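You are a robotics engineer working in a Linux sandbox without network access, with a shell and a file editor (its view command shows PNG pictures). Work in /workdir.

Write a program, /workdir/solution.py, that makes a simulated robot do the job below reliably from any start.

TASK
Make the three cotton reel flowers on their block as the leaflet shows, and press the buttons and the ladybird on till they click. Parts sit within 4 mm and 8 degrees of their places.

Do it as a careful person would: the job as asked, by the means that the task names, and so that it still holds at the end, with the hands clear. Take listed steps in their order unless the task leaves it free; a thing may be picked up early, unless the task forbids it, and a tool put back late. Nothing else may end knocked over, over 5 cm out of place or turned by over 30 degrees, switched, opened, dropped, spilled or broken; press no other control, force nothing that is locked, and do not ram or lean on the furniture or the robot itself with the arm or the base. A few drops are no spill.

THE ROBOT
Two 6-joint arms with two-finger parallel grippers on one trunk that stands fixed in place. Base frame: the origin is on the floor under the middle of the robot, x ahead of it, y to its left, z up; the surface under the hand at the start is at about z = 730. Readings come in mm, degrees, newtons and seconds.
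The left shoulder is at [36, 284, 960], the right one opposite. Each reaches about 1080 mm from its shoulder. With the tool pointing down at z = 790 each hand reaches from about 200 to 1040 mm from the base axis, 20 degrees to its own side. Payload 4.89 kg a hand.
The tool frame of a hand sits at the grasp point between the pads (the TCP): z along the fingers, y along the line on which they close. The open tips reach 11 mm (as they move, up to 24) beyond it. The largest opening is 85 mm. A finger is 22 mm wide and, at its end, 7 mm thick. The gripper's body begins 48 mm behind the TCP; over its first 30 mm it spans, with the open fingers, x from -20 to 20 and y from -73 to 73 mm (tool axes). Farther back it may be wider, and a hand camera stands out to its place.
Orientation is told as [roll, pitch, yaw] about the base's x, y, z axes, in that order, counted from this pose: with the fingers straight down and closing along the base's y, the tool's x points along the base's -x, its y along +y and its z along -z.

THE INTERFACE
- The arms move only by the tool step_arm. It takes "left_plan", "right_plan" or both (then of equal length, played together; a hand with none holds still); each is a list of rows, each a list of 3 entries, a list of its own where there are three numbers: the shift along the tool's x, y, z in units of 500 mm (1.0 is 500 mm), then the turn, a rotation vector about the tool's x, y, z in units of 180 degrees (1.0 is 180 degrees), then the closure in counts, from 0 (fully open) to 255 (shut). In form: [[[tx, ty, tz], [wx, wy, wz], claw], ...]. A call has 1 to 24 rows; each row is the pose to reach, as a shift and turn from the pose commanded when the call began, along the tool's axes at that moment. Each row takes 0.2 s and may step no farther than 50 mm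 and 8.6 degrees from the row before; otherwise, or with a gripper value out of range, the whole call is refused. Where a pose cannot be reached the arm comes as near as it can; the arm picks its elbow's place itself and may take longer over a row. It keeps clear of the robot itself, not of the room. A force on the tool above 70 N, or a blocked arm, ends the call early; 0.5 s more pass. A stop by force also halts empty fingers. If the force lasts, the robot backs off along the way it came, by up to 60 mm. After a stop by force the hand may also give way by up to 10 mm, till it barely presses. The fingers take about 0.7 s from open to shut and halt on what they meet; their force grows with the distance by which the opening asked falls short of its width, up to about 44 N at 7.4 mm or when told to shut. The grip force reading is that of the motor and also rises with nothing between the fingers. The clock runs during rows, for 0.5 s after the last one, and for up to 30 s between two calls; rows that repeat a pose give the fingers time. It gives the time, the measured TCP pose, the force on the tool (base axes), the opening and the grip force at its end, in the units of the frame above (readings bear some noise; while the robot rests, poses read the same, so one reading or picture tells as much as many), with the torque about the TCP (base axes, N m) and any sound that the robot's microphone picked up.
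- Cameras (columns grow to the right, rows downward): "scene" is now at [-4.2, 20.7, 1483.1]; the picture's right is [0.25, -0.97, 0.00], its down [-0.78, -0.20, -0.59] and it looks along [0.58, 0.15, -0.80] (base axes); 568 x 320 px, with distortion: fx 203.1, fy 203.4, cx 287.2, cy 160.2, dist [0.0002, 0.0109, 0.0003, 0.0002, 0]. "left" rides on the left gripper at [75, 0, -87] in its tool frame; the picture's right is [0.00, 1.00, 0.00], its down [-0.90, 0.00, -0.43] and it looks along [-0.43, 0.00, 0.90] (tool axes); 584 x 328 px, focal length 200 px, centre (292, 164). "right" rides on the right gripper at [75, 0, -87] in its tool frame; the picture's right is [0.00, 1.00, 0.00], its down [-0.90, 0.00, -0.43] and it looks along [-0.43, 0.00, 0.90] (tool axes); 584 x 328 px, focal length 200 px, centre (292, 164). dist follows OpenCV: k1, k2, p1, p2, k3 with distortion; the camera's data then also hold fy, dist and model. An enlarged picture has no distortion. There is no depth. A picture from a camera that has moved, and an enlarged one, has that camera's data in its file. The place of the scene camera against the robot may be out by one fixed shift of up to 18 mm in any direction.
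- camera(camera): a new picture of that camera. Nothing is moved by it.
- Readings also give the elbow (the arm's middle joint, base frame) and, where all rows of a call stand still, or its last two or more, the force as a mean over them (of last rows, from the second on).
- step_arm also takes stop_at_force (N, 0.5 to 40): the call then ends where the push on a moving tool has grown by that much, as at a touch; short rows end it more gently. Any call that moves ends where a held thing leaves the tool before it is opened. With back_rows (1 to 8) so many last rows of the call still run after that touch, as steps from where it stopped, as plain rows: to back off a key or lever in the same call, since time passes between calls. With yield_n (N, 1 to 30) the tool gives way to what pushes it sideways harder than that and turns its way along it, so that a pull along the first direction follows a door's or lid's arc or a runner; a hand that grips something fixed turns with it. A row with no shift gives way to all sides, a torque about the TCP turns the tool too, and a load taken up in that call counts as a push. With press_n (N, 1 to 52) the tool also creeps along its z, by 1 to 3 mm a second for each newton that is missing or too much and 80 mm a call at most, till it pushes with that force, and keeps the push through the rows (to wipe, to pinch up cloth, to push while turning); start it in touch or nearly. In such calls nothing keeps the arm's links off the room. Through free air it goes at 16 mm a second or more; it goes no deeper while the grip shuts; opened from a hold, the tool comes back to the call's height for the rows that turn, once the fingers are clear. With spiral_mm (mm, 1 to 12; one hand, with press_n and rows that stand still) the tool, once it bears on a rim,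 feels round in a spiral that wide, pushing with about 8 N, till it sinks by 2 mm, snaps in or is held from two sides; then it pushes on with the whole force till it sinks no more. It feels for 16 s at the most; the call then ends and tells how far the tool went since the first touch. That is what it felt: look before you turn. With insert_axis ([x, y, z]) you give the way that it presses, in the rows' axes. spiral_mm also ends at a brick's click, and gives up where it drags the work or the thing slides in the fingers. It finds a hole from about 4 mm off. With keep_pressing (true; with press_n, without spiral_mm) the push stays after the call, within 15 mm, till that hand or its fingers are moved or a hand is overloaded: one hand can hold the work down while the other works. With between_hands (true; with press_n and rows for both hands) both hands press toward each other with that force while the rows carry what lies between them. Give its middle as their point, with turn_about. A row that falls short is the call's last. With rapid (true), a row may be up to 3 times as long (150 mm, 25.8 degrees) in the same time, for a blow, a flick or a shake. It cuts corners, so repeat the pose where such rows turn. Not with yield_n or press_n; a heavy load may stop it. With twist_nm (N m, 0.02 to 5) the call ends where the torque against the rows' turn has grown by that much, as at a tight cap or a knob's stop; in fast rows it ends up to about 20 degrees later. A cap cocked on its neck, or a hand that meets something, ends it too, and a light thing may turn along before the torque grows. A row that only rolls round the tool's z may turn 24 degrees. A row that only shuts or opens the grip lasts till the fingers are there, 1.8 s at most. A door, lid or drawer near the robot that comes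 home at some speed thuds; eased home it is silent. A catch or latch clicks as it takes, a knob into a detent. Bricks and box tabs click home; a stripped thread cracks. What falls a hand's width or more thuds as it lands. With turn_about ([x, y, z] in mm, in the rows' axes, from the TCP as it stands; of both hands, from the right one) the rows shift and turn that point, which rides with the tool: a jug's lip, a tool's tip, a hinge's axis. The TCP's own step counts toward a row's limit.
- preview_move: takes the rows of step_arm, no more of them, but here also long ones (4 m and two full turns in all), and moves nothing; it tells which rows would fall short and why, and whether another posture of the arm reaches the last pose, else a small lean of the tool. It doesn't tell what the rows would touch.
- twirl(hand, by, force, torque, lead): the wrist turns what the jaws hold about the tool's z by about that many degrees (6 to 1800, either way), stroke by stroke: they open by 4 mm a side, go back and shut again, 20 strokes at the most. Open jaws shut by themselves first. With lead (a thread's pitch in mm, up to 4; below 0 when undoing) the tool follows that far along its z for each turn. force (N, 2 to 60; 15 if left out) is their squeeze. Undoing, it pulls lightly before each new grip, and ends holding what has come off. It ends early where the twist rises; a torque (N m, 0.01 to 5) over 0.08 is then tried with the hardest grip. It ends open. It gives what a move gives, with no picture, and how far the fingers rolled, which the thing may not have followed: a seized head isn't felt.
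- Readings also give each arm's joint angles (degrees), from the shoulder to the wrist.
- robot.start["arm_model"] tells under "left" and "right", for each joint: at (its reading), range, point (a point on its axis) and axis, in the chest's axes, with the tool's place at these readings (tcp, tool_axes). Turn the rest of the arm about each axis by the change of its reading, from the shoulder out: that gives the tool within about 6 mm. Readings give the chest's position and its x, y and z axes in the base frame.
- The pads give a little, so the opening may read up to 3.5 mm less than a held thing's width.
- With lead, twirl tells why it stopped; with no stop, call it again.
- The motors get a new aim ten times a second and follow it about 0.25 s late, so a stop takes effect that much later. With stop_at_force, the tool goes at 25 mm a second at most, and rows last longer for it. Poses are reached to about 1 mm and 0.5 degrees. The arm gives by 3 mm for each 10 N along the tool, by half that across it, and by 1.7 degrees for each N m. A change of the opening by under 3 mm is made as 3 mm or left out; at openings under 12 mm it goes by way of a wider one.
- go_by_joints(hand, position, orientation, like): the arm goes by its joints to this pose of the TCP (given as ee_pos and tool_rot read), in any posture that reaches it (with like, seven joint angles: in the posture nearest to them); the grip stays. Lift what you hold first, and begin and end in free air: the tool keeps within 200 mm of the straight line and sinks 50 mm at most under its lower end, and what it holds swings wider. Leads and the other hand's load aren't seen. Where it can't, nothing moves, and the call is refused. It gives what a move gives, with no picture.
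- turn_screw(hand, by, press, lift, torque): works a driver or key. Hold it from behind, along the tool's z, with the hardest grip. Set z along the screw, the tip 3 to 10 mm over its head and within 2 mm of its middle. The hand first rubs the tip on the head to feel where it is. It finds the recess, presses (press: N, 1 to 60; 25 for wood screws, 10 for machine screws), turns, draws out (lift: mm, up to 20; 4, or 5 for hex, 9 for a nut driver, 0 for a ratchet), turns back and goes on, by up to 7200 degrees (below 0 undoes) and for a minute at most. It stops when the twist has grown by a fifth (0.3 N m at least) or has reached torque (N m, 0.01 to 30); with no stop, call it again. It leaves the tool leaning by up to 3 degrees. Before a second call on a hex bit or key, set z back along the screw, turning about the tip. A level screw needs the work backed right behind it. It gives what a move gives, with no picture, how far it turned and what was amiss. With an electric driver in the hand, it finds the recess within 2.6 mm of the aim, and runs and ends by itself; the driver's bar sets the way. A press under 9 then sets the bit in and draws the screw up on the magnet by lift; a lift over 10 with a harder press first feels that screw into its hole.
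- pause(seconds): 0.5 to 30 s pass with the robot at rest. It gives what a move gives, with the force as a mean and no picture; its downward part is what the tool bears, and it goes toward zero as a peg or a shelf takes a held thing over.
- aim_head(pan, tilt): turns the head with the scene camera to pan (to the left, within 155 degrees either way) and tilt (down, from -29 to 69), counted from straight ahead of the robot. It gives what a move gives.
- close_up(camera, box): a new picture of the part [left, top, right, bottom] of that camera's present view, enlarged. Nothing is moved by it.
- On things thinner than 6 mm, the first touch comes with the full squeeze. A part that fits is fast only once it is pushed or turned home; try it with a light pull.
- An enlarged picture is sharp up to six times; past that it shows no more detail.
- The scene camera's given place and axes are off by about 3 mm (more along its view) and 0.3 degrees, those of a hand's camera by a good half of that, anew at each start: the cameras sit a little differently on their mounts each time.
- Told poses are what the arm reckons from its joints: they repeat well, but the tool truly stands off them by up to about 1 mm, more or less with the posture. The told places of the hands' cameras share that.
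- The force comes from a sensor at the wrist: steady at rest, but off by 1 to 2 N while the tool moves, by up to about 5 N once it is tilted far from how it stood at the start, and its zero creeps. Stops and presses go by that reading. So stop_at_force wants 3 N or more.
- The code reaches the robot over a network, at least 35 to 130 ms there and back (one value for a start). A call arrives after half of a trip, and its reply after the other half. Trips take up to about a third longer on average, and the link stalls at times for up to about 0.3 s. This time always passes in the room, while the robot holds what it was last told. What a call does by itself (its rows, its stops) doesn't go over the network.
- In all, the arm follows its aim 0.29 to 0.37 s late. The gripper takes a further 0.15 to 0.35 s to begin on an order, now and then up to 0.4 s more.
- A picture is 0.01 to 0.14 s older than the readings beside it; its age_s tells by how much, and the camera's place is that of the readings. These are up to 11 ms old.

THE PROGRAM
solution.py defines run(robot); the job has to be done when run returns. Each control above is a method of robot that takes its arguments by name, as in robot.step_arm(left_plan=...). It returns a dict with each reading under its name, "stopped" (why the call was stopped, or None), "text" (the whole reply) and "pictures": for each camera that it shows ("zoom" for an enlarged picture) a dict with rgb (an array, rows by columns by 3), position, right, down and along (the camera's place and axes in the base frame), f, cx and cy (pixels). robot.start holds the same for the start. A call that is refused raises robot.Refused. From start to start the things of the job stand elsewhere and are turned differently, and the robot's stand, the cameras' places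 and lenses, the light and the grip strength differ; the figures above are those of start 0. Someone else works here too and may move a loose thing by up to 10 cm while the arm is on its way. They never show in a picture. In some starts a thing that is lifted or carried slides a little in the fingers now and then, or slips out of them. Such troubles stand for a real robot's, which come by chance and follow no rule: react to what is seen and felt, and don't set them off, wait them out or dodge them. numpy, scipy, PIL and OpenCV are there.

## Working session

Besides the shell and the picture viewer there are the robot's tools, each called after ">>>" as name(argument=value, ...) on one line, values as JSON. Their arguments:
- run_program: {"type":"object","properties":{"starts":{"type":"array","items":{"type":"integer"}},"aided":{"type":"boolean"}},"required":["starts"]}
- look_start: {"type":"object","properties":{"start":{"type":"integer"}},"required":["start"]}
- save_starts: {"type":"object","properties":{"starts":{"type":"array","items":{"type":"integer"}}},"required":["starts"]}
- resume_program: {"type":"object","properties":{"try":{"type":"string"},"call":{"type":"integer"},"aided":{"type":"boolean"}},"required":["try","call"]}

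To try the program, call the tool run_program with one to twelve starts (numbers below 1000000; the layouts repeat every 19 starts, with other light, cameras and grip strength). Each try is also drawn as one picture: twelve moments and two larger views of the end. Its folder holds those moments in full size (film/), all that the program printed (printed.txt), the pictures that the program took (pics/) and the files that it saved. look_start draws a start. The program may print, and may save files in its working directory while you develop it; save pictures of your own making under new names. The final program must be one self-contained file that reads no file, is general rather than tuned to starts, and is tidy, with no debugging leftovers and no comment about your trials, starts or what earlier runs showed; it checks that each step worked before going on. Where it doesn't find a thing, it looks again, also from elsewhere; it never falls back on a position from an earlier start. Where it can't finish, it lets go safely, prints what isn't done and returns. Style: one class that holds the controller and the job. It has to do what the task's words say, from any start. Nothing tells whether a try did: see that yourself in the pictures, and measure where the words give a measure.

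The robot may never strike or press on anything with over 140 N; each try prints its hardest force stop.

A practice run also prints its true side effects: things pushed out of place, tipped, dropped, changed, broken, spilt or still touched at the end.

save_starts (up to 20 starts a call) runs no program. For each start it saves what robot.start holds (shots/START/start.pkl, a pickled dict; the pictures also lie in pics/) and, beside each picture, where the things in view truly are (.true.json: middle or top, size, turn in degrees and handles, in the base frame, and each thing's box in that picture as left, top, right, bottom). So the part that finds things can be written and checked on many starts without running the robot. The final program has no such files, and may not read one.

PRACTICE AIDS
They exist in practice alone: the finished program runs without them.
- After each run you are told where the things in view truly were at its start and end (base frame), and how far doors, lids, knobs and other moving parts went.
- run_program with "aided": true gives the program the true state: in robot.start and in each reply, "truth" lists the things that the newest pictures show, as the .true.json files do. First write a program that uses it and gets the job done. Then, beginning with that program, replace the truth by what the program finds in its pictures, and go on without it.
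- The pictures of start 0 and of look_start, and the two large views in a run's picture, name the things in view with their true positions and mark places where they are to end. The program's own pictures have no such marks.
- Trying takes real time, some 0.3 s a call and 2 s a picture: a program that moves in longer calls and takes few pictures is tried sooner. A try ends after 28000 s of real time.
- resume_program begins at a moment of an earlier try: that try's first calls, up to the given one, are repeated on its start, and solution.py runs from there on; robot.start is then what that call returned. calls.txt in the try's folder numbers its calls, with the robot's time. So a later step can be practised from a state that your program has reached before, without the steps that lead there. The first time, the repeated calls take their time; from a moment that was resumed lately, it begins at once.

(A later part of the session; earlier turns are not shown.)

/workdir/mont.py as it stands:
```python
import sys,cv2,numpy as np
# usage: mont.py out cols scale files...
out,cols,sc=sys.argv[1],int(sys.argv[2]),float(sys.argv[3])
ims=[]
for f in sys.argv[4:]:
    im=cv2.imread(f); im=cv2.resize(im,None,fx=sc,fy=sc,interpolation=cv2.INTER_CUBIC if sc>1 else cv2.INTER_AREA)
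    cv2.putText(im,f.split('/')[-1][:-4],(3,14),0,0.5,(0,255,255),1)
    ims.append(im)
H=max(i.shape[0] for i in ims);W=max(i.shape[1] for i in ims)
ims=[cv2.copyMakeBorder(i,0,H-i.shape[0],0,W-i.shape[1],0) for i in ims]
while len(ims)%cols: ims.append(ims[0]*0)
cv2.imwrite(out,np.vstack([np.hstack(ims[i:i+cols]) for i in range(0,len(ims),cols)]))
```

View /workdir/start0/pics/000_scene.png

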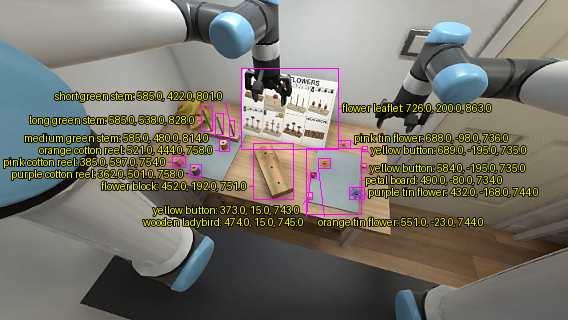

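```bash
cd /workdir && ls runs runs/010_start0 pics | head -120 && cat runs/010_start0/log.txt | cut -c1-260 | tail -50
```

```text
pics:
a.png
b.png
m1.png
m2.png

runs:
002_start0
003_start0
004_start0
005_start0
006_start0
007_start0
007_start1
007_start4
007_start6
008_start0
009_start3
010_start0

runs/010_start0:
calls.txt
film
film.png
log.txt
out.pkl
p01_lb.png
p02_lb.png
p03_lb.png
p04_lb.png
p05_st.png
p06_st.png
p07_st.png
p08_st.png
p09_st.png
p10_reel.png
p11_reel.png
p12_reel.png
p13_reel.png
p14_reel.png
p15_reel.png
p16_reel.png
p17_reel.png
p18_fl.png
p19_fl.png
p20_fl.png
p21_bt.png
p22_bt.png
p23_bt.png
p24_end.png
pics
printed.txt
solution.py
R [[-0.47203704  0.80073137 -0.36879575]
 [ 0.63098493  0.5990236   0.49297946]
 [ 0.61566148  0.         -0.78801075]]
move [ 362.  501. 1000.] {} left 71.0 [362.2, 500.9, 1001.5] [-0.1, 38.0, -53.2] F [0.6, 0.9, -1.1] op 46.5 0.1 stop: None []
move [365.7 496.1 775.9] {} left 73.4 [365.8, 496.4, 775.7] [0.0, 38.2, -53.3] F [1.1, 1.5, -0.4] op 46.5 0.0 stop: None []
move [365.7 496.1 775.9] {} left 74.6 [365.8, 496.5, 775.7] [0.0, 38.2, -53.3] F [0.8, 1.3, -0.6] op 46.5 0.1 stop: None []
grip 0 {} left 76.8 [365.9, 496.5, 775.8] [0.0, 38.2, -53.3] F [1.2, 1.5, -0.6] op 31.1 44.2 stop: None []
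move [ 365.9  496.5 1000. ] {} left 78.8 [364.8, 496.1, 1000.2] [0.0, 37.9, -53.1] F [0.8, 2.0, -0.7] op 31.1 43.8 stop: None []
move [ 455.7  186.9 1000. ] {} left 81.2 [454.6, 187.2, 999.3] [-0.1, 38.0, -53.1] F [0.8, 1.9, -0.6] op 31.1 43.8 stop: None []
move [455.7 186.9 954.1] {} left 82.8 [456.1, 187.0, 953.7] [0.4, 38.0, -53.2] F [1.3, 1.3, -0.9] op 31.1 44.3 stop: None []
move [455.7 186.9 954.1] {} left 83.9 [456.2, 187.2, 954.7] [-0.2, 38.2, -53.1] F [0.9, 0.9, -0.6] op 31.1 43.8 stop: None []
move [456.2 187.2 934.7] {'stop_at_force': 4} left 89.2 [456.1, 186.9, 934.4] [-0.2, 38.2, -53.1] F [0.7, 1.0, -0.6] op 31.1 44.2 stop: None []
move [456.1 186.9 829.4] {'stop_at_force': 6} left 94.9 [456.2, 186.4, 829.5] [-0.2, 38.2, -53.1] F [0.3, 1.6, -0.6] op 31.1 43.9 stop: None []
move [456.2 186.4 799.5] {'stop_at_force': 6} left 99.1 [456.1, 186.5, 803.7] [-0.2, 38.2, -53.1] F [0.4, 1.2, -0.3] op 31.1 43.8 stop: stopped in row 16 (left hand): the force on the tool changed by as much as was asked; the commanded pose now lies on the row
grip 46 {} left 101.2 [456.1, 186.5, 803.7] [-0.2, 38.2, -53.1] F [0.5, 1.4, -0.9] op 45.8 0.0 stop: None []
move [474.5 161.9 843.1] {} left 102.4 [474.5, 162.4, 843.3] [-0.2, 37.7, -53.6] F [0.5, 1.4, -1.4] op 45.8 0.1 stop: None []
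move [ 474.5  161.9 1063.1] {} left 104.2 [473.9, 160.9, 1062.3] [0.0, 38.0, -53.0] F [0.9, 0.8, -1.1] op 45.8 0.0 stop: None []
move [ 400.  500. 1080.] {} left 106.8 [401.0, 500.1, 1081.5] [0.1, -0.2, -0.1] F [-0.7, -0.7, 0.1] op 45.8 0.0 stop: None []
TRUTH [('purple cotton reel', [453.0, 191.0, 786.0], -23.0, 0, [766.0, 806.0])]
TRUTH [('long green stem', [452.0, 191.0, 826.0], 90.0, 0, [742.0, 911.0])]
move [ 432. -168.  830.] {} right 108.8 [432.0, -167.8, 830.2] [-0.1, 0.0, 0.1] F [-0.1, -0.6, 1.1] op 25.9 0.1 stop: None []
move [ 432. -168.  768.] {} right 110.4 [431.6, -168.0, 767.9] [-0.1, 0.0, 0.1] F [-0.1, 0.1, 0.4] op 25.9 0.1 stop: None []
move [ 432. -168.  768.] {} right 111.6 [432.6, -167.4, 767.8] [0.3, 0.1, -0.2] F [-0.2, 0.0, 0.6] op 25.9 0.0 stop: None []
grip 0 {} right 113.8 [431.3, -167.7, 767.9] [0.3, 0.1, -0.2] F [0.0, 0.0, 0.7] op 16.1 43.5 stop: None []
move [ 431.3 -167.7 1000. ] {} right 115.8 [431.2, -167.8, 1000.2] [0.3, 0.1, -0.2] F [-0.2, 0.1, -0.1] op 16.1 44.0 stop: None []
move [ 452.   191.8 1000. ] {} right 118.4 [451.7, 191.9, 999.1] [0.0, -0.3, -0.2] F [0.6, -0.5, 0.6] op 16.1 43.7 stop: None []
move [452.  191.8 944. ] {} right 120.0 [452.6, 191.4, 944.2] [-0.1, 0.2, 0.3] F [-0.1, 0.4, -0.4] op 16.1 43.8 stop: None []
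move [452.  191.8 944. ] {} right 121.2 [452.5, 192.2, 944.5] [-0.1, 0.2, -0.2] F [-0.2, 0.6, 0.7] op 16.1 43.6 stop: None []
move [452.5 192.2 920.5] {'stop_at_force': 4} right 128.5 [452.9, 192.0, 921.5] [-0.1, 0.2, -0.2] F [-0.7, 0.0, 1.5] op 16.1 43.7 stop: stopped in row 2 (right hand): the force on the tool changed by as much as was asked; the commanded pose now lies on the row
grip 26 {} right 130.6 [452.8, 192.0, 921.5] [-0.1, 0.2, -0.2] F [-0.4, -0.1, 0.3] op 25.5 0.0 stop: None []
move [ 452.   191.8 1000. ] {} right 131.8 [450.9, 191.7, 999.6] [0.0, -0.3, -0.2] F [-0.8, -0.4, -0.1] op 25.5 0.0 stop: None []
TRUTH [('purple tin flower', [453.0, 192.0, 898.0], -98.0, 0, [892.0, 904.0])]
move [ 373.4   14.7 1000. ] {} right 133.8 [374.8, 14.1, 999.4] [0.3, 0.1, 0.3] F [-0.2, 0.1, 0.0] op 31.5 0.1 stop: None []
move [373.4  14.7 763.5] {} right 136.2 [372.8, 14.6, 764.0] [0.0, -0.1, -0.2] F [-0.2, -0.5, 0.5] op 31.5 0.2 stop: None []
move [373.4  14.7 763.5] {} right 137.4 [373.1, 14.5, 762.8] [0.0, -0.1, 0.3] F [-0.3, 0.1, 0.8] op 31.5 0.0 stop: None []
grip 0 {} right 139.3 [374.1, 14.6, 763.0] [0.0, -0.1, 0.3] F [0.2, 0.2, 1.1] op 22.0 44.1 stop: None []
move [ 374.1   14.6 1000. ] {} right 141.3 [374.1, 15.1, 1000.2] [0.0, -0.1, 0.3] F [-0.3, 0.2, 0.7] op 22.0 43.8 stop: None []
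move [ 452.   191.8 1000. ] {} right 143.1 [452.4, 191.3, 999.6] [0.0, 0.2, -0.2] F [-0.1, 0.3, 0.3] op 22.0 44.0 stop: None []
move [452.  191.8 939.5] {} right 144.7 [452.7, 191.7, 939.0] [0.0, -0.1, 0.3] F [-0.3, -0.2, 0.7] op 22.0 43.3 stop: None []
move [452.  191.8 939.5] {} right 145.9 [451.7, 191.6, 940.1] [0.0, -0.1, -0.2] F [0.3, 0.4, 0.6] op 22.0 44.0 stop: None []
move [451.7 191.6 928.1] {'stop_at_force': 5} right 148.4 [451.7, 191.6, 936.0] [0.0, -0.1, -0.2] F [0.6, 0.5, 1.8] op 22.0 43.1 stop: stopped in row 9 (right hand): the force on the tool changed by as much as was asked; the commanded pose now lies on the row'
press 10 right 150.9 [452.2, 192.6, 935.6] [0.1, -0.3, -0.2] F [0.4, 0.4, 8.5] op 22.0 44.0 stop: None []
press 20 right 153.3 [452.8, 193.3, 935.4] [0.3, -0.5, -0.2] F [0.4, 0.1, 18.3] op 22.0 43.8 stop: None []
press 30 right 155.7 [452.7, 193.5, 928.5] [0.4, -0.4, -0.2] F [0.1, 1.0, 28.3] op 22.0 43.7 stop: None []
press 40 right 158.1 [453.9, 194.1, 918.7] [0.4, -0.7, -0.2] F [-0.3, 0.7, 40.0] op 21.7 43.9 stop: None []
press 50 right 160.5 [454.3, 194.8, 918.4] [0.5, -0.8, -0.2] F [-0.4, 0.0, 49.5] op 21.7 43.4 stop: None []
grip 32 {} right 164.0 [454.7, 195.0, 920.5] [0.5, -0.8, -0.2] F [-0.3, -0.2, 1.2] op 32.5 0.3 stop: None ['heard: thud']
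move [ 452.   191.8 1000. ] {} right 165.2 [450.5, 189.7, 973.1] [-0.7, 0.7, -0.2] F [-0.3, 0.6, -0.2] op 32.5 0.1 stop: None []
move [ 500. -250. 1000.] {} right 168.0 [500.2, -250.0, 998.7] [0.1, 0.3, 0.2] F [0.4, 0.6, 0.4] op 32.5 0.0 stop: None []
TRUTH [('flower block', [452.0, 192.0, 751.0], 37.0, 0, [730.0, 772.0]), ('short green stem', [585.0, 422.0, 801.0], 90.0, 0, [744.0, 858.0]), ('pink cotton reel', [385.0, 597.0, 754.0], 36.0, 18, [728.0, 779.0]), ('pink tin flower', [688.0, -98.0, 736.0], -13
```

```bash
cd /workdir && python3 mont.py pics/m.png 3 0.8 runs/010_start0/p*.png && python3 - <<'E'
import pickle
s=pickle.load(open('shots/0/start.pkl','rb'))
print(s.keys())
import json
print(json.dumps(s['arm_model'])[:3000])
print({k:(v if k!='rgb' else v.shape) for k,v in s['pictures']['scene'].items()})
print({k:(v if k!='rgb' else v.shape) for k,v in s['pictures']['left'].items()})
print(s['text'])
E
```

```text
dict_keys(['stopped', 'text', 'clock', 'left_ee_pos', 'left_tool_rot', 'left_contact_force', 'left_wrist_torque', 'left_opening', 'left_gripper_force', 'left_joint angles', 'left_elbow', 'right_ee_pos', 'right_tool_rot', 'right_contact_force', 'right_wrist_torque', 'right_opening', 'right_gripper_force', 'right_joint angles', 'right_elbow', 'chest position', 'chest axes', 'head pan, tilt', 'pictures', 'arm_model'])
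{"left": {"at": [9.8, 1.39, 0.0, 101.76, 103.16, 90.0, 9.8], "range": [[-170.0, 170.0], [-95.0, 112.0], [0.0, 0.0], [2.0, 164.0], [-66.0, 273.0], [-170.0, 170.0], [-175.0, 175.0]], "point": [[60.0, 420.0, 0.0], [36.5, 284.0, 0.0], [36.5, 284.0, 0.0], [68.9, 411.4, 424.9], [445.1, 346.3, 335.7], [423.5, 221.2, 335.7], [522.0, 204.2, 235.7]], "axis": [[0.0, 0.0, -1.0], [0.1703, 0.9854, 0.0], [0.0, 0.0, 0.0], [0.1703, 0.9854, 0.0], [-0.1703, -0.9854, 0.0], [0.9854, -0.1703, 0.0003], [-0.0002, 0.0001, 1.0]], "slides": [false, false, false, false, false, false, false], "tcp": [522.1, 204.2, 93.7], "tool_axes": [[-1.0, 0.0001, -0.0002], [0.0001, 1.0, -0.0001], [0.0002, -0.0001, -1.0]]}, "right": {"at": [7.74, 8.46, 0.0, 103.06, 111.55, 89.99, 7.75], "range": [[-170.0, 170.0], [-95.0, 112.0], [0.0, 0.0], [2.0, 164.0], [-66.0, 273.0], [-170.0, 170.0], [-175.0, 175.0]], "point": [[60.0, -420.0, 0.0], [41.4, -283.3, 0.0], [41.4, -283.3, 0.0], [121.0, -404.6, 420.4], [482.4, -355.5, 276.6], [465.3, -229.7, 276.6], [564.4, -216.2, 176.6]], "axis": [[0.0, 0.0, 1.0], [-0.1347, 0.9909, 0.0], [0.0, 0.0, 0.0], [-0.1347, 0.9909, 0.0], [0.1347, -0.9909, 0.0], [-0.9909, -0.1347, -0.0005], [0.0004, 0.0002, -1.0]], "slides": [false, false, false, false, false, false, false], "tcp": [564.5, -216.1, 34.6], "tool_axes": [[-1.0, 0.0002, -0.0004], [0.0002, 1.0, 0.0002], [0.0004, 0.0002, -1.0]]}}
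{'position': array([  -4.2,   20.7, 1483.1]), 'right': array([ 0.2452, -0.9695,  0.    ]), 'down': array([-0.7792, -0.1971, -0.595 ]), 'along': array([ 0.5769,  0.1459, -0.8037]), 'f': 203.1, 'cx': 287.2, 'cy': 160.2, 'fy': 203.4, 'dist': array([0.0002, 0.0109, 0.0003, 0.0002, 0.    ]), 'model': 'radial', 'age_s': 0.042, 'rgb': (320, 568, 3)}
{'position': array([ 447.2,  203.2, 1141.1]), 'right': array([8.e-04, 1.e+00, 0.e+00]), 'down': array([ 9.030e-01, -8.000e-04,  4.296e-01]), 'along': array([ 4.296e-01, -3.000e-04, -9.030e-01]), 'f': 200.1, 'cx': 292.0, 'cy': 164.0, 'age_s': 0.046, 'rgb': (328, 584, 3)}
clock: 0.0
left_ee_pos: [522.1, 204.0, 1053.6]
left_tool_rot: [0.0, 0.0, 0.0]
left_contact_force: [0.0, 0.0, 0.0]
left_wrist_torque: [0.0, 0.0, 0.0]
left_opening: 85.0
left_gripper_force: 0.1
left_joint angles: [9.8, 1.4, 0.0, 101.8, 103.2, 90.0, 9.8]
left_elbow: [68.9, 411.0, 1384.9]
right_ee_pos: [564.4, -216.1, 994.5]
right_tool_rot: [0.0, 0.0, 0.0]
right_contact_force: [0.0, 0.0, 0.0]
right_wrist_torque: [0.0, 0.0, 0.0]
right_opening: 85.0
right_gripper_force: 0.0
right_joint angles: [7.7, 8.5, 0.0, 103.1, 111.5, 90.0, 7.8]
right_elbow: [121.0, -405.0, 1380.0]
chest position: [0.1, 0.0, 960.1]
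chest axes: [[1.0, 0.0, 0.0], [0.0, 1.0, 0.0], [0.0, 0.0, 1.0]]
head pan, tilt: [14.2, 53.5]
```

View /workdir/pics/m.png

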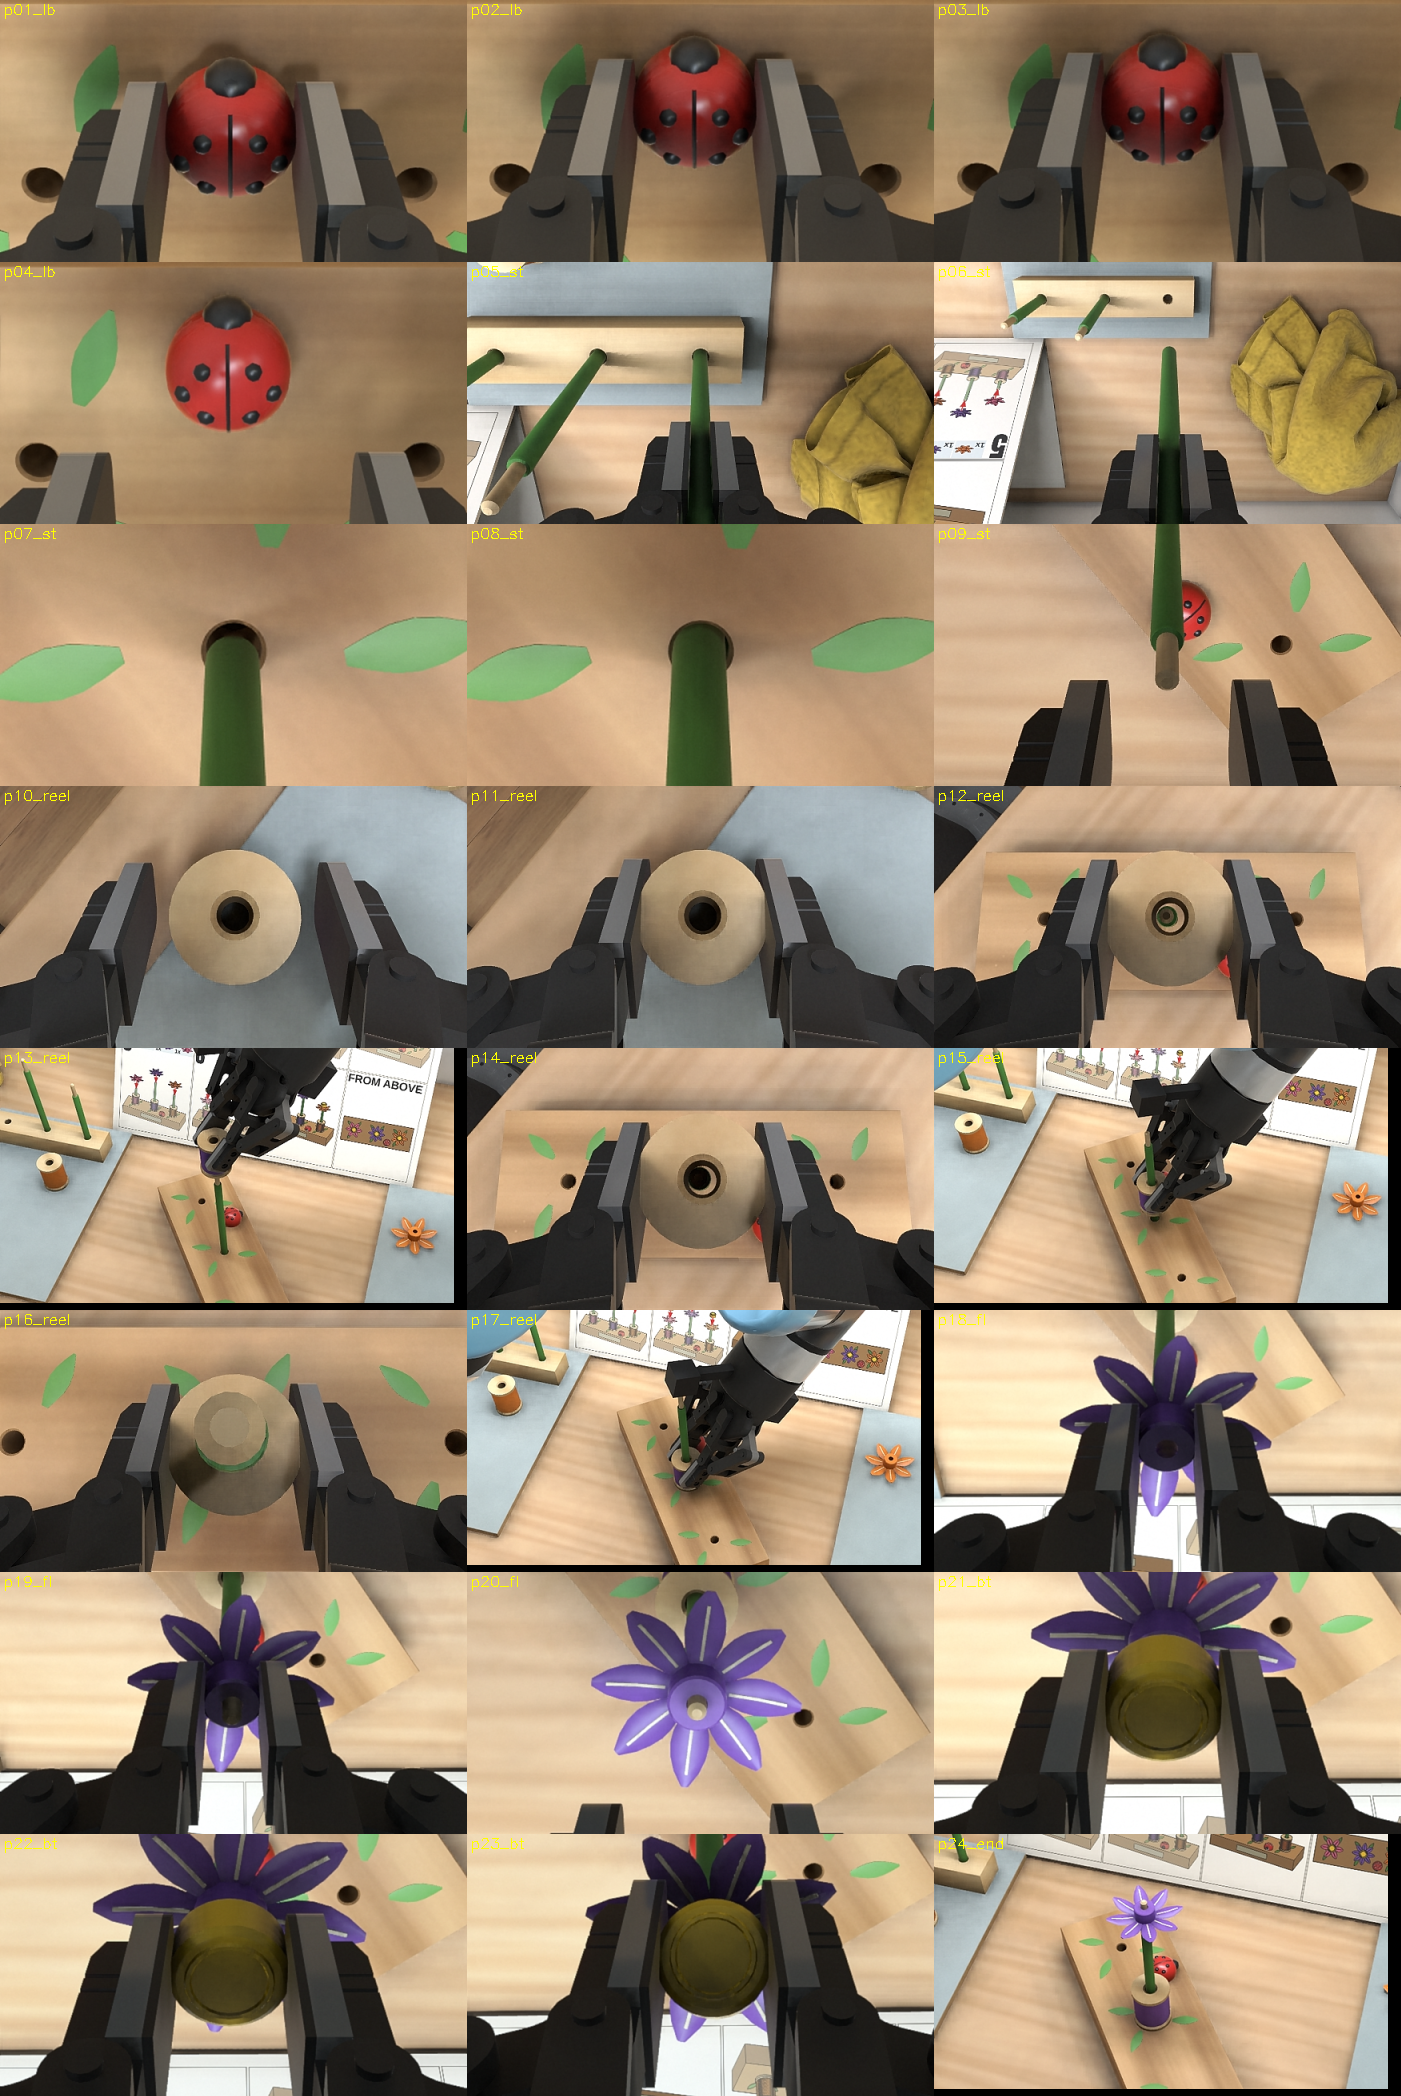

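```bash
cd /workdir && python3 - <<'E'
import re
txt=open('all_truth.txt').read().split('=== start ')[1:]
for t in txt:
    L=t.strip().split('\n'); s=L[0]
    out=[]
    for l in L[2:]:
        m=re.match(r'\s*(.*?) \[(.*?)\] \[(.*?)\] (\S+) (\S+) \[(.*?)\]',l)
        n=m[1]; c=[int(float(x)) for x in m[2].split(',')]
        short={'flower block':'BLK','flower leaflet':'LF','long green stem':'Ls','wooden ladybird':'lady','yellow button':'btn'}.get(n)
        if 'reel' in n: short=n[:2]+'R'
        if 'tin' in n: short=n[:2]+'F'
        if short: out.append(f"{short}({c[0]},{c[1]}"+(f" y{int(float(m[4]))}" if short=='BLK' else '')+(f" T{m[5]}" if m[5]!='0' else '')+")")
    print(s,' '.join(out))
E
```

```text
0 BLK(452,192 y37) LF(726,200) Ls(585,538) orR(521,444) orF(551,-23) piR(385,597 T18) piF(688,-98) puR(362,501) puF(432,-168) lady(474,15) btn(373,15) btn(584,-195) btn(689,-195)
1 BLK(465,153 y-98) LF(717,147) Ls(568,482) orR(354,391) orF(563,-53) piR(518,442) piF(635,-229 T21) puR(505,493) puF(507,-244 T20) lady(432,-32 T28) btn(367,-73) btn(560,-123) btn(611,-115)
2 BLK(508,80 y33) LF(776,100) Ls(635,438) orR(530,456) orF(625,-131) piR(553,401) piF(656,-293 T16) puR(561,526) puF(507,-265) lady(465,-75 T34) btn(385,-74) btn(470,-142) btn(721,-179)
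3 BLK(556,203 y104) LF(776,200) Ls(635,538) orR(462,628) orF(561,-34) piR(551,616 T90) piF(591,-184 T24) puR(407,534) puF(449,-76) lady(634,27 T28) btn(424,-185 T40) btn(451,12) btn(633,-58)
4 BLK(407,110 y130) LF(676,100) Ls(535,438) orR(326,435) orF(313,-107) piR(426,523) piF(588,-171 T19) puR(326,497 T17) puF(569,-276) lady(470,-74 T36) btn(385,-165) btn(419,-75 T41) btn(425,-294)
5 BLK(435,120 y-105) LF(676,100) Ls(535,438) orR(489,364) orF(525,-131) piR(312,420) piF(624,-184) puR(370,436) puF(515,-237) lady(293,-165 T31) btn(319,-75 T40) btn(399,-197) btn(619,-281)
6 BLK(472,66 y-95) LF(726,50) Ls(585,388) orR(493,318) orF(575,-181) piR(490,388) piF(633,-281 T23) puR(394,407) puF(366,-237) lady(553,-120 T23) btn(387,-145) btn(444,-201) btn(459,-349)
7 BLK(512,250 y172) LF(776,150) Ls(635,488) orR(579,361) orF(625,-81) piR(579,519) piF(713,-121) puR(439,478) puF(543,-233 T23) lady(424,-56) btn(395,-135 T38) btn(532,-114) btn(695,-199)
8 BLK(496,138 y-141) LF(776,150) Ls(635,488) orR(382,364 T18) orF(545,-57) piR(424,547 T17) piF(622,-227) puR(572,512) puF(527,-144) lady(403,-49) btn(420,-226) btn(486,-31) btn(705,-90)
9 BLK(471,145 y-12) LF(726,200) Ls(585,538) orR(392,631) orF(575,-31) piR(503,564) piF(580,-147) puR(383,534) puF(490,-128) lady(468,1) btn(454,-194) btn(503,-40) btn(555,-85)
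10 BLK(480,178 y-167) LF(726,150) Ls(585,488) orR(413,492) orF(552,-38) piR(508,549) piF(616,-221) puR(368,436) puF(499,-170) lady(465,-51) btn(392,-35) btn(432,-238 T29) btn(613,-147)
11 BLK(596,188 y-98) LF(776,200) Ls(635,538) orR(537,474) orF(608,-30) piR(440,447) piF(635,-129) puR(368,498 T90) puF(519,-179) lady(387,-177) btn(440,32 T84) btn(489,-50) btn(650,-195)
12 BLK(431,260 y35) LF(676,250) Ls(535,588) orF(525,19) piR(477,538) piF(557,-117) puR(413,536) puF(460,-61) lady(388,16) btn(388,-103) btn(462,61) btn(485,-145)
13 BLK(570,75 y45) Ls(693,386) orR(576,445) orF(532,-135) piR(617,275) piF(785,-328) puR(530,378) puF(666,-215) lady(445,-160 T25) btn(487,-223) btn(602,-133) btn(742,-208 T31)
14 BLK(406,175 y-160) LF(676,150) Ls(535,488) orR(309,497) orF(469,-18 T16) piR(374,505) piF(589,-157 T19) puR(329,368) puF(478,-194) lady(542,-45) btn(286,-162 T90) btn(311,-248) btn(392,-248)
15 BLK(459,133 y42) LF(714,101) Ls(568,437) orR(437,371) orF(335,-246 T20) piR(507,332) piF(563,-202) puR(485,435) puF(520,-293 T17) lady(414,-104) btn(411,-259) btn(484,-93) btn(641,-190)
16 BLK(576,280 y-82) LF(826,250) Ls(685,588) orR(643,519) orF(675,19) piR(538,666 T90) piF(703,-135 T21) puR(631,573) puF(800,-43) lady(440,57 T26) btn(474,-103) btn(539,43) btn(566,-59)
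17 BLK(560,201 y-84) LF(826,200) Ls(685,538) orR(520,526) orF(590,-8) piR(545,411) piF(467,-189 T19) puR(627,572) puF(607,-146) lady(503,27 T29) btn(453,26 T34) btn(557,-72) btn(720,-192)
18 BLK(436,71 y47) LF(676,50) Ls(535,388) orR(329,475) orF(525,-181) piR(385,343) piF(468,-299) puR(307,287) puF(631,-220) lady(348,-188) btn(310,-287) btn(385,-116) btn(541,-327)
```

```bash
cd /workdir && df -h . /tmp | cat; free -g | cat; ls runs/010_start0/pics | head -8; cat runs/010_start0/pics/$(ls runs/010_start0/pics | grep json | head -3 | tail -1); du -sh runs/010_start0/pics; head -12 runs/010_start0/calls.txt | cut -c1-200; cat shots/1/pics/000_scene.true.json | head -c 1500; python3 mont.py pics/m.png 4 0.62 $(for i in 1 2 3 5 7 8 11 12 13 14 16 18; do echo shots/$i/pics/000_scene.png; done)
```

```text
Filesystem      Size  Used Avail Use% Mounted on
/dev/vda        252G  1.6G   80G   2% /
/dev/vda        252G  1.6G   80G   2% /
               total        used        free      shared  buff/cache   available
Mem:               3           0           3           0           0           3
Swap:              0           0           0
000_left.json
000_left.png
000_right.json
000_right.png
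000_scene.json
000_scene.png
012_zoom.json
012_zoom.png
{"position": [-4.2, 20.7, 1483.1], "right": [0.2452, -0.9695, 0.0], "down": [-0.7792, -0.1971, -0.595], "along": [0.5769, 0.1459, -0.8037], "f": 203.1, "cx": 287.2, "cy": 160.2, "fy": 203.4, "dist": [0.0002, 0.0109, 0.0003, 0.0002, 0], "model": "radial", "age_s": 0.042}8.0M	runs/010_start0/pics
1 2.4 s step_arm
2 6.3 s step_arm
3 7.9 s step_arm
4 9.1 s step_arm
5 11.3 s step_arm
6 12.5 s step_arm
7 14.3 s step_arm
8 15.7 s step_arm
9 16.9 s step_arm
10 17.0 s close_up
11 20.2 s step_arm
12 20.3 s close_up
{"time_s": 0.0, "things": [{"name": "flower block", "centre": [465.0, 153.0, 751.0], "size": [250.0, 88.0, 42.0], "yaw": -98.0, "tilt": 0, "foot_top_z": [730.0, 772.0], "box": [241, 151, 312, 193]}, {"name": "short green stem", "centre": [570.0, 366.0, 801.0], "size": [8.0, 8.0, 114.0], "yaw": 91.0, "tilt": 0, "foot_top_z": [744.0, 858.0], "box": [226, 123, 233, 141]}, {"name": "pink cotton reel", "centre": [518.0, 442.0, 758.0], "size": [32.0, 30.0, 40.0], "yaw": 85.0, "tilt": 0, "foot_top_z": [738.0, 778.0], "box": [204, 142, 215, 154]}, {"name": "pink tin flower", "centre": [635.0, -229.0, 742.0], "size": [58.0, 52.0, 12.0], "yaw": -8.0, "tilt": 21, "foot_top_z": [725.0, 760.0], "box": [371, 150, 384, 157]}, {"name": "long green stem", "centre": [568.0, 482.0, 828.0], "size": [8.0, 8.0, 169.0], "yaw": 91.0, "tilt": 0, "foot_top_z": [744.0, 913.0], "box": [193, 108, 206, 137]}, {"name": "purple cotton reel", "centre": [505.0, 493.0, 758.0], "size": [32.0, 30.0, 40.0], "yaw": 77.0, "tilt": 0, "foot_top_z": [738.0, 778.0], "box": [190, 143, 202, 155]}, {"name": "purple tin flower", "centre": [507.0, -244.0, 742.0], "size": [58.0, 58.0, 12.0], "yaw": -148.0, "tilt": 20, "foot_top_z": [722.0, 761.0], "box": [377, 174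, 390, 187]}, {"name": "medium green stem", "centre": [569.0, 424.0, 814.0], "size": [8.0, 8.0, 141.0], "yaw": 91.0, "tilt": 0, "foot_top_z": [744.0, 885.0], "box": [210, 116, 219, 139]}, {"name": "orange cotton reel", "centre": [354.0, 391.0, 758.0], "size": [32.0,
```

View /workdir/pics/m.png

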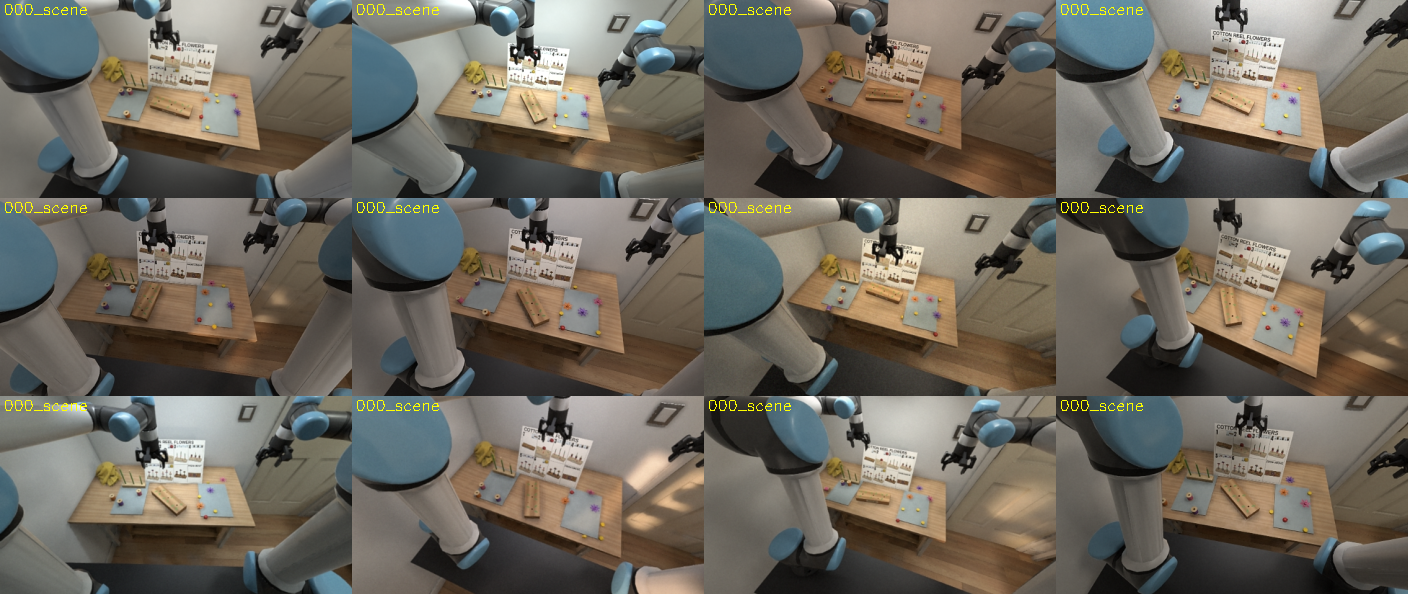

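```bash
mkdir -p /workdir/src && cd /workdir && cat > src/core0.py <<'E'
import itertools
from types import SimpleNamespace as Record

import cv2
import numpy as np
from scipy import ndimage
from scipy.optimize import least_squares
from scipy.spatial.transform import Rotation

HANDS = ("left", "right")
UP = np.array([0.0, 0.0, 1.0])
DOWN = np.diag([-1.0, 1.0, -1.0, 1.0])
CAMERA_PLACE = np.array([75.0, 0.0, -87.3])
CAMERA_TILT = -25.463


def unit(v):
    return v / np.maximum(np.linalg.norm(v, axis=-1, keepdims=True), 1e-9)

def shift(x=0.0, y=0.0, z=0.0):
    pose = np.eye(4)
    pose[:3, 3] = x, y, z
    return pose

def turn(x=0.0, y=0.0, z=0.0):
    pose = np.eye(4)
    pose[:3, :3] = Rotation.from_rotvec([x, y, z], degrees=True).as_matrix()
    return pose

def carry(pose, points):
    return np.asarray(points, float) @ pose[:3, :3].T + pose[:3, 3]

def inverse(pose):
    return np.linalg.inv(pose)

def wrap(angle, period=360.0):
    return (angle + period / 2) % period - period / 2

def rotvec(pose):
    return Rotation.from_matrix(pose[:3, :3]).as_rotvec(degrees=True)

def split(pose):
    """Orientation as a level tilt vector that follows a yaw."""
    axis = pose[:3, 2]
    tilt = unit(np.cross(UP, axis)) * np.degrees(np.arccos(np.clip(axis[2], -1, 1)))
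    rest = turn(*-tilt) @ pose
    return tilt, np.degrees(np.arctan2(rest[1, 0], rest[0, 0]))

def tool(point, yaw, lean=0.0):
    return shift(*point) @ turn(z=yaw) @ turn(y=lean) @ DOWN

def fingertip(opening):
    return np.sqrt(57.15 ** 2 - (opening / 2 - 6) ** 2) - 32.85

def prism(pose, half_x, half_y, radius, top):
    yaw = np.arctan2(pose[1, 0], pose[0, 0])
    return [pose[0, 3], pose[1, 3], np.cos(yaw), np.sin(yaw), half_x, half_y, radius, top]

def hand_spheres(opening):
    tip, face = fingertip(opening), opening / 2
    finger = [(x, face + y, tip, 0.7) for x in (-11, 0, 11) for y in (0, 7)]
    finger += [(x, face + 3.5, tip - z, 4.5) for x in (-7.5, 0, 7.5) for z in (4, 12, 22, 32)]
    finger += [(x, face + y, tip - z, r) for x in (-5, 5) for y, z, r in ((8, 19, 9), (12, 33, 12))]
    finger += [(x, face + y, tip - z, 15) for x in (-8, 8) for y, z in ((20, 50), (4, 52))]
    finger += [(x, y, z, 18) for x in (-6, 6) for y, z in ((face / 2 + 40, tip - 72), (56, -78), (22, -64))]
    spheres = [(x, s * y, z, r) for x, y, z, r in finger for s in (-1, 1)]
    spheres += [(0, 0, -63, 18)] + [(0, 0, z, 43) for z in (-106, -130, -160, -190)]
    spheres += [(80, 0, -98, 23), (55, 0, -100, 15)] + [(-41, 0, z, 23) for z in (-88, -104)]
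    return np.array(spheres, float)


class Core:
    def __init__(self, robot):
        self.robot = robot
        self.state = robot.start
        self.aim = {hand: self.tcp(hand) for hand in HANDS}
        self.opening = {hand: 85.0 for hand in HANDS}
        self.base = np.add(robot.start["arm_model"]["left"]["point"][0], robot.start["chest position"])
        self.table = 730.0

    def tcp(self, hand):
        pose = shift(*self.state[hand + "_ee_pos"])
        pose[:3, :3] = Rotation.from_euler("xyz", self.state[hand + "_tool_rot"], degrees=True).as_matrix()
        return pose @ DOWN

    def arm(self, hand, pose, tight=150):
        side = np.array([1.0, 1.0 if hand == "left" else -1.0, 1.0])
        x, _, z, point = pose[:3].T * side
        wrist = point - 242 * z
        offset = wrist - self.base
        span = np.hypot(*offset[:2])
        if span < 200:
            return None
        heading = np.arctan2(offset[1], offset[0]) + np.arcsin(134 / span)
        ahead = np.array([np.cos(heading), np.sin(heading), 0])
        across = np.array([-ahead[1], ahead[0], 0])
        link = unit(np.cross(z, across))
        knuckle = wrist - 100 * link
        out, up = (knuckle - self.base) @ ahead, knuckle[2] - self.base[2]
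        stretch = np.hypot(out, up)
        roll = np.degrees(np.arctan2(np.cross(link, x) @ z, -link @ x))
        if not tight < stretch < 808 or abs(z @ across) > 0.9:
            return None
        rise = np.arctan2(up, out) + np.arccos((425 ** 2 + stretch ** 2 - 392 ** 2) / (850 * stretch))
        elbow = self.base + 425 * (np.cos(rise) * ahead + np.sin(rise) * UP)
        forearm = np.linspace(elbow, knuckle + 134 * across, 5)
        joints = [knuckle + 67 * across, knuckle - 20 * link, wrist + 20 * link, wrist - 20 * z]
        return Record(roll=roll * side[1], stretch=stretch, links=np.vstack([forearm, joints]) * side)

    def clearance(self, hand, pose, opening, obstacles, extra=None):
        arm = self.arm(hand, pose)
        if arm is None or abs(arm.roll) > 171:
            return -np.inf
        spheres = hand_spheres(opening)
        if extra is not None:
            spheres = np.vstack([spheres, extra])
        points = np.vstack([carry(pose, spheres[:, :3]), arm.links])
        radii = np.r_[spheres[:, 3], np.full(len(arm.links), 65)]
        x, y, cos, sin, half_x, half_y, radius, top = obstacles.T
        dx, dy = points[:, :1] - x, points[:, 1:2] - y
        aside = np.hypot(np.maximum(abs(dx * cos + dy * sin) - half_x, 0), np.maximum(abs(dy * cos - dx * sin) - half_y, 0))
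        gap = np.hypot(np.maximum(aside - radius, 0), np.maximum(points[:, 2:] - top, 0))
        return (gap - radii[:, None]).min()

    def line(self, hand, start, end, stride=45.0):
        (tilt0, yaw0), (tilt1, yaw1) = split(start @ DOWN), split(end @ DOWN)
        spin = wrap(yaw1 - yaw0)
        arms = self.arm(hand, start, 0), self.arm(hand, end, 0)
        if None not in arms:
            spin += 360 * round((arms[1].roll - arms[0].roll - spin) / 360)
        angle = np.hypot(spin, np.linalg.norm(tilt1 - tilt0)) + 0.5 * min(abs(spin), np.linalg.norm(tilt1 - tilt0))
        count = int(max(np.linalg.norm(end[:3, 3] - start[:3, 3]) / stride, angle / 8)) + 1
        return [shift(*(start + t * (end - start))[:3, 3]) @ turn(*(tilt0 + t * (tilt1 - tilt0))) @ turn(z=yaw0 + t * spin) @ DOWN
                for t in np.arange(1, count + 1) / count]

    def follow(self, hand, poses, settle=0, **options):
        poses = list(poses) + list(poses[-1:]) * settle
        claw = int(round(255 * (1 - self.opening[hand] / 85)))
        for first in range(0, len(poses), 20):
            chunk = poses[first:first + 20]
            steps = [inverse(self.aim[hand]) @ pose for pose in chunk]
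            rows = [[list(s[:3, 3] / 500), list(rotvec(s) / 180), claw] for s in steps]
            self.state = self.robot.step_arm(**{hand + "_plan": rows}, **options)
            self.aim[hand] = chunk[-1]
            if self.state["stopped"] or "press_n" in options:
                self.aim[hand] = self.tcp(hand)
                return not self.state["stopped"]
        return True

    def move(self, hand, pose, stride=45.0, settle=2, **options):
        return self.follow(hand, self.line(hand, self.aim[hand], pose, stride), settle, **options)

    def route(self, hand, goal, obstacles):
        start = self.aim[hand]
        for height in np.arange(max(start[2, 3], goal[2, 3]), 1250, 25):
            way = [shift(z=height - pose[2, 3]) @ pose for pose in (start, goal)]
            across = self.line(hand, *way, 25)
            if all(self.clearance(hand, pose, self.opening[hand], obstacles) > 12 for pose in across[:-1]):
                return [pose for a, b in zip([start] + way, way + [goal]) for pose in self.line(hand, a, b)]
        return None
E
cat > src/collect.py <<'E'
import pickle
LOG=open('log.txt','w')
def log(*a): print(*a,file=LOG,flush=True)
np.set_printoptions(suppress=True,precision=2,linewidth=200)
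def run(robot):
    c=Core(robot); out=[]
    def shot(h,tag,P=None,half=None,box=None,**meta):
        if P is not None:
            if h=='scene': p=robot.start['pictures']['scene']; o,A,f,cc=p['position'],np.c_[p['right'],p['down'],p['along']],p['f'],(p['cx'],p['cy'])
            else:
                T=c.tcp(h)@shift(*CAMERA_PLACE)@turn(y=CAMERA_TILT)@turn(z=90); o,A,f,cc=T[:3,3],T[:3,:3],200.1,(292,164)
            q=(P-o)@A; u,v=q[:2]/q[2]*f+cc; r=half*f/q[2]
            box=[max(0,u-r*1.78),max(0,v-r),min(584 if h!='scene' else 568,u+r*1.78),min(328 if h!='scene' else 320,v+r)]
        pic=robot.camera(camera=h)['pictures'][h] if box is None else robot.close_up(camera=h,box=[float(b) for b in box])['pictures']['zoom']
        out.append(dict(tag=tag,hand=h,pic=pic,tcp=None if h=='scene' else c.tcp(h),**meta))
    for h,s in (('left',1),('right',-1)):
        c.move(h,tool((400,330*s,1130),0)); log(h,c.state[h+'_joint angles'],c.state[h+'_elbow'],c.arm(h,c.tcp(h)))
    truth=robot.camera(camera='scene')['truth']; names={t['name'] for t in truth}
    truth+= [t for t in robot.start['truth'] if t['name'] not in names]
    T=lambda n:[t for t in truth if n in t['name']]
    shot('scene','scene')
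    for y in (560,280,0,-260): shot('scene','tile',np.array([540,y,730.]),240)
    if T('leaflet'): L=np.array(T('leaflet')[0]['centre']); ly=T('leaflet')[0]['yaw']+90
    else: L=np.array(T('long')[0]['centre'])+[141,-338,0]; L[2]=863; ly=0
    shot('scene','leaflet',L-[30,0,0],150)
    LF=shift(L[0],L[1])@turn(z=ly)
    def obst(skip=None):
        o=[prism(np.eye(4),5000,5000,0,730),prism(LF@shift(250),100,2000,0,3000),prism(LF@shift(y=800),2000,100,0,3000),prism(LF@shift(-22,505),0,0,120,800)]
        o+=[prism(LF@shift(22*k/2),96-22*k/2,210,0,730+265*(k+1)/6) for k in range(6)]
        o+=[prism(LF@shift(-236,s*280),140,100,0,738) for s in(-1,1)]+[prism(LF@shift(-141,280),15,85,0,764)]
        for t in truth:
            if t is skip or 'leaflet' in t['name'] or 'board' in t['name']: continue
            F=shift(*t['centre'])@turn(z=t['yaw'])
            o.append(prism(F,125,44,0,772) if 'block' in t['name'] else prism(F,0,0,t['size'][0]/2+(8 if t['tilt'] else 0),t['foot_top_z'][1]))
        return np.array(o)
    O=obst()
    def travel(h,G):
        r=c.route(h,G,O)
        if r is None: log('NO ROUTE',h,G[:3,3]); return False
        ok=c.follow(h,r,2); e=inverse(G)@c.tcp(h); a=c.arm(h,G)
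        log(h,G[:3,3],'err',e[:3,3],rotvec(e),'roll %.0f'%a.roll,c.state[h+'_joint angles'][6],'stretch %.0f'%a.stretch,c.state['stopped'] or '')
        if np.linalg.norm(e[:3,3])>2.5: c.aim[h]=c.tcp(h); log(c.state['text'][:300])
        return ok
    def look(h,t,P,half,tag):
        c.opening[h]=85.
        best=None
        for H in (70,100,140,180):
            for yaw in (0,-30,30,-60,60,-90,90,-130,130):
                poses=[tool(P,yaw)@shift(-x*(H+87)/157,-y*(H+87)/157,-H) for x,y in ((75*157/(H+87),0),(-10,60),(-10,-60))]
                if min(c.clearance(h,p,85,O) for p in poses)>10: best=poses; break
            if best: break
        if not best: log('NO LOOK',tag,P); return
        for k,p in enumerate(best):
            if not travel(h,p): return
            if k==0: shot(h,'wide',truth=t)
            shot(h,tag,P,half,truth=t)
    B=T('block')[0]; Bp=np.array([*B['centre'][:2],766.])
    for h,s in (('right',-1),('left',1)):
        for yaw,lean,d in ((0,0,(0,0)),(100,0,(0,0)),(-100,0,(0,0)),(0,-25,(0,0)),(-60*s,25,(0,0)),(120*s,25,(0,0))):
            G=tool(Bp,yaw,lean)@shift(0,0,-110)
            if c.clearance(h,G,85,O)>10 and travel(h,G): shot(h,'block',Bp,120,truth=B)
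            else: log('skip',h,yaw,lean)
        for t in truth:
            n=t['name']; P=np.array(t['centre'],float)
            if h=='right' and any(k in n for k in('tin','button','lady')): look(h,t,P,50 if 'tin' in n else 32,n)
            if h=='left' and 'reel' in n: look(h,t,P,45,n)
            if h=='left' and 'green stem' in n: look(h,t,np.array([*P[:2],t['foot_top_z'][1]-30]),85,n)
        travel(h,tool((400,330*s,1130),0))
    pickle.dump(dict(views=out,truth=truth),open('data.pkl','wb'))
    print(len(out))
E
cat src/core0.py src/collect.py > solution.py && python3 - <<'E'
import pickle,sys,time
sys.path.insert(0,'/workdir')
import os; os.chdir('/tmp')
from solution import *
class R: start=pickle.load(open('/workdir/shots/0/start.pkl','rb'))
c=Core(R)
for h in HANDS: print(c.arm(h,c.tcp(h)),R.start[h+'_joint angles'],R.start[h+'_elbow'])
print(c.arm('left',tool((522,204,1053),40)).roll,c.arm('right',tool((564,-216,994),40)).roll)
T=c.tcp('left')@shift(*CAMERA_PLACE)@turn(y=CAMERA_TILT)@turn(z=90); print(T, {k:v for k,v in R.start['pictures']['left'].items() if k!='rgb'})
O=np.array([prism(np.eye(4),5000,5000,0,730)]*30)
t=time.time()
for i in range(200): c.clearance('left',tool((500,200,800),i),30,O)
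print((time.time()-t)/200)
E
```

```text
namespace(roll=np.float64(9.824606314042521), stretch=np.float64(516.0309982749449), links=array([[  70.35,  418.22, 1384.97],
       [ 164.37,  401.94, 1362.63],
       [ 258.39,  385.66, 1340.29],
       [ 352.41,  369.38, 1317.94],
       [ 446.43,  353.1 , 1295.6 ],
       [ 435.  ,  287.08, 1295.6 ],
       [ 403.86,  224.48, 1295.6 ],
       [ 541.81,  200.59, 1295.6 ],
       [ 522.1 ,  204.  , 1315.6 ]])) [9.8, 1.4, 0.0, 101.8, 103.2, 90.0, 9.8] [68.9, 411.0, 1384.9]
namespace(roll=np.float64(-7.753503032084117), stretch=np.float64(508.8173207732211), links=array([[ 122.12, -411.56, 1380.47],
       [ 212.44, -399.26, 1344.47],
       [ 302.76, -386.96, 1308.48],
       [ 393.07, -374.66, 1272.49],
       [ 483.39, -362.37, 1236.5 ],
       [ 474.35, -295.98, 1236.5 ],
       [ 445.5 , -232.29, 1236.5 ],
       [ 584.22, -213.4 , 1236.5 ],
       [ 564.4 , -216.1 , 1256.5 ]])) [7.7, 8.5, 0.0, 103.1, 111.5, 90.0, 7.8] [121.0, -405.0, 1380.0]
49.82659347434441 32.22985200901022
[[  -0.      0.9     0.43  447.1 ]
 [   1.      0.      0.    204.  ]
 [  -0.      0.43   -0.9  1140.9 ]
 [   0.      0.      0.      1.  ]] {'position': array([ 447.2,  203.2, 1141.1]), 'right': array([0., 1., 0.]), 'down': array([ 0.9 , -0.  ,  0.43]), 'along': array([ 0.43, -0.  , -0.9 ]), 'f': 200.1, 'cx': 292.0, 'cy': 164.0, 'age_s': 0.046}
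0.0002000749111175537
```

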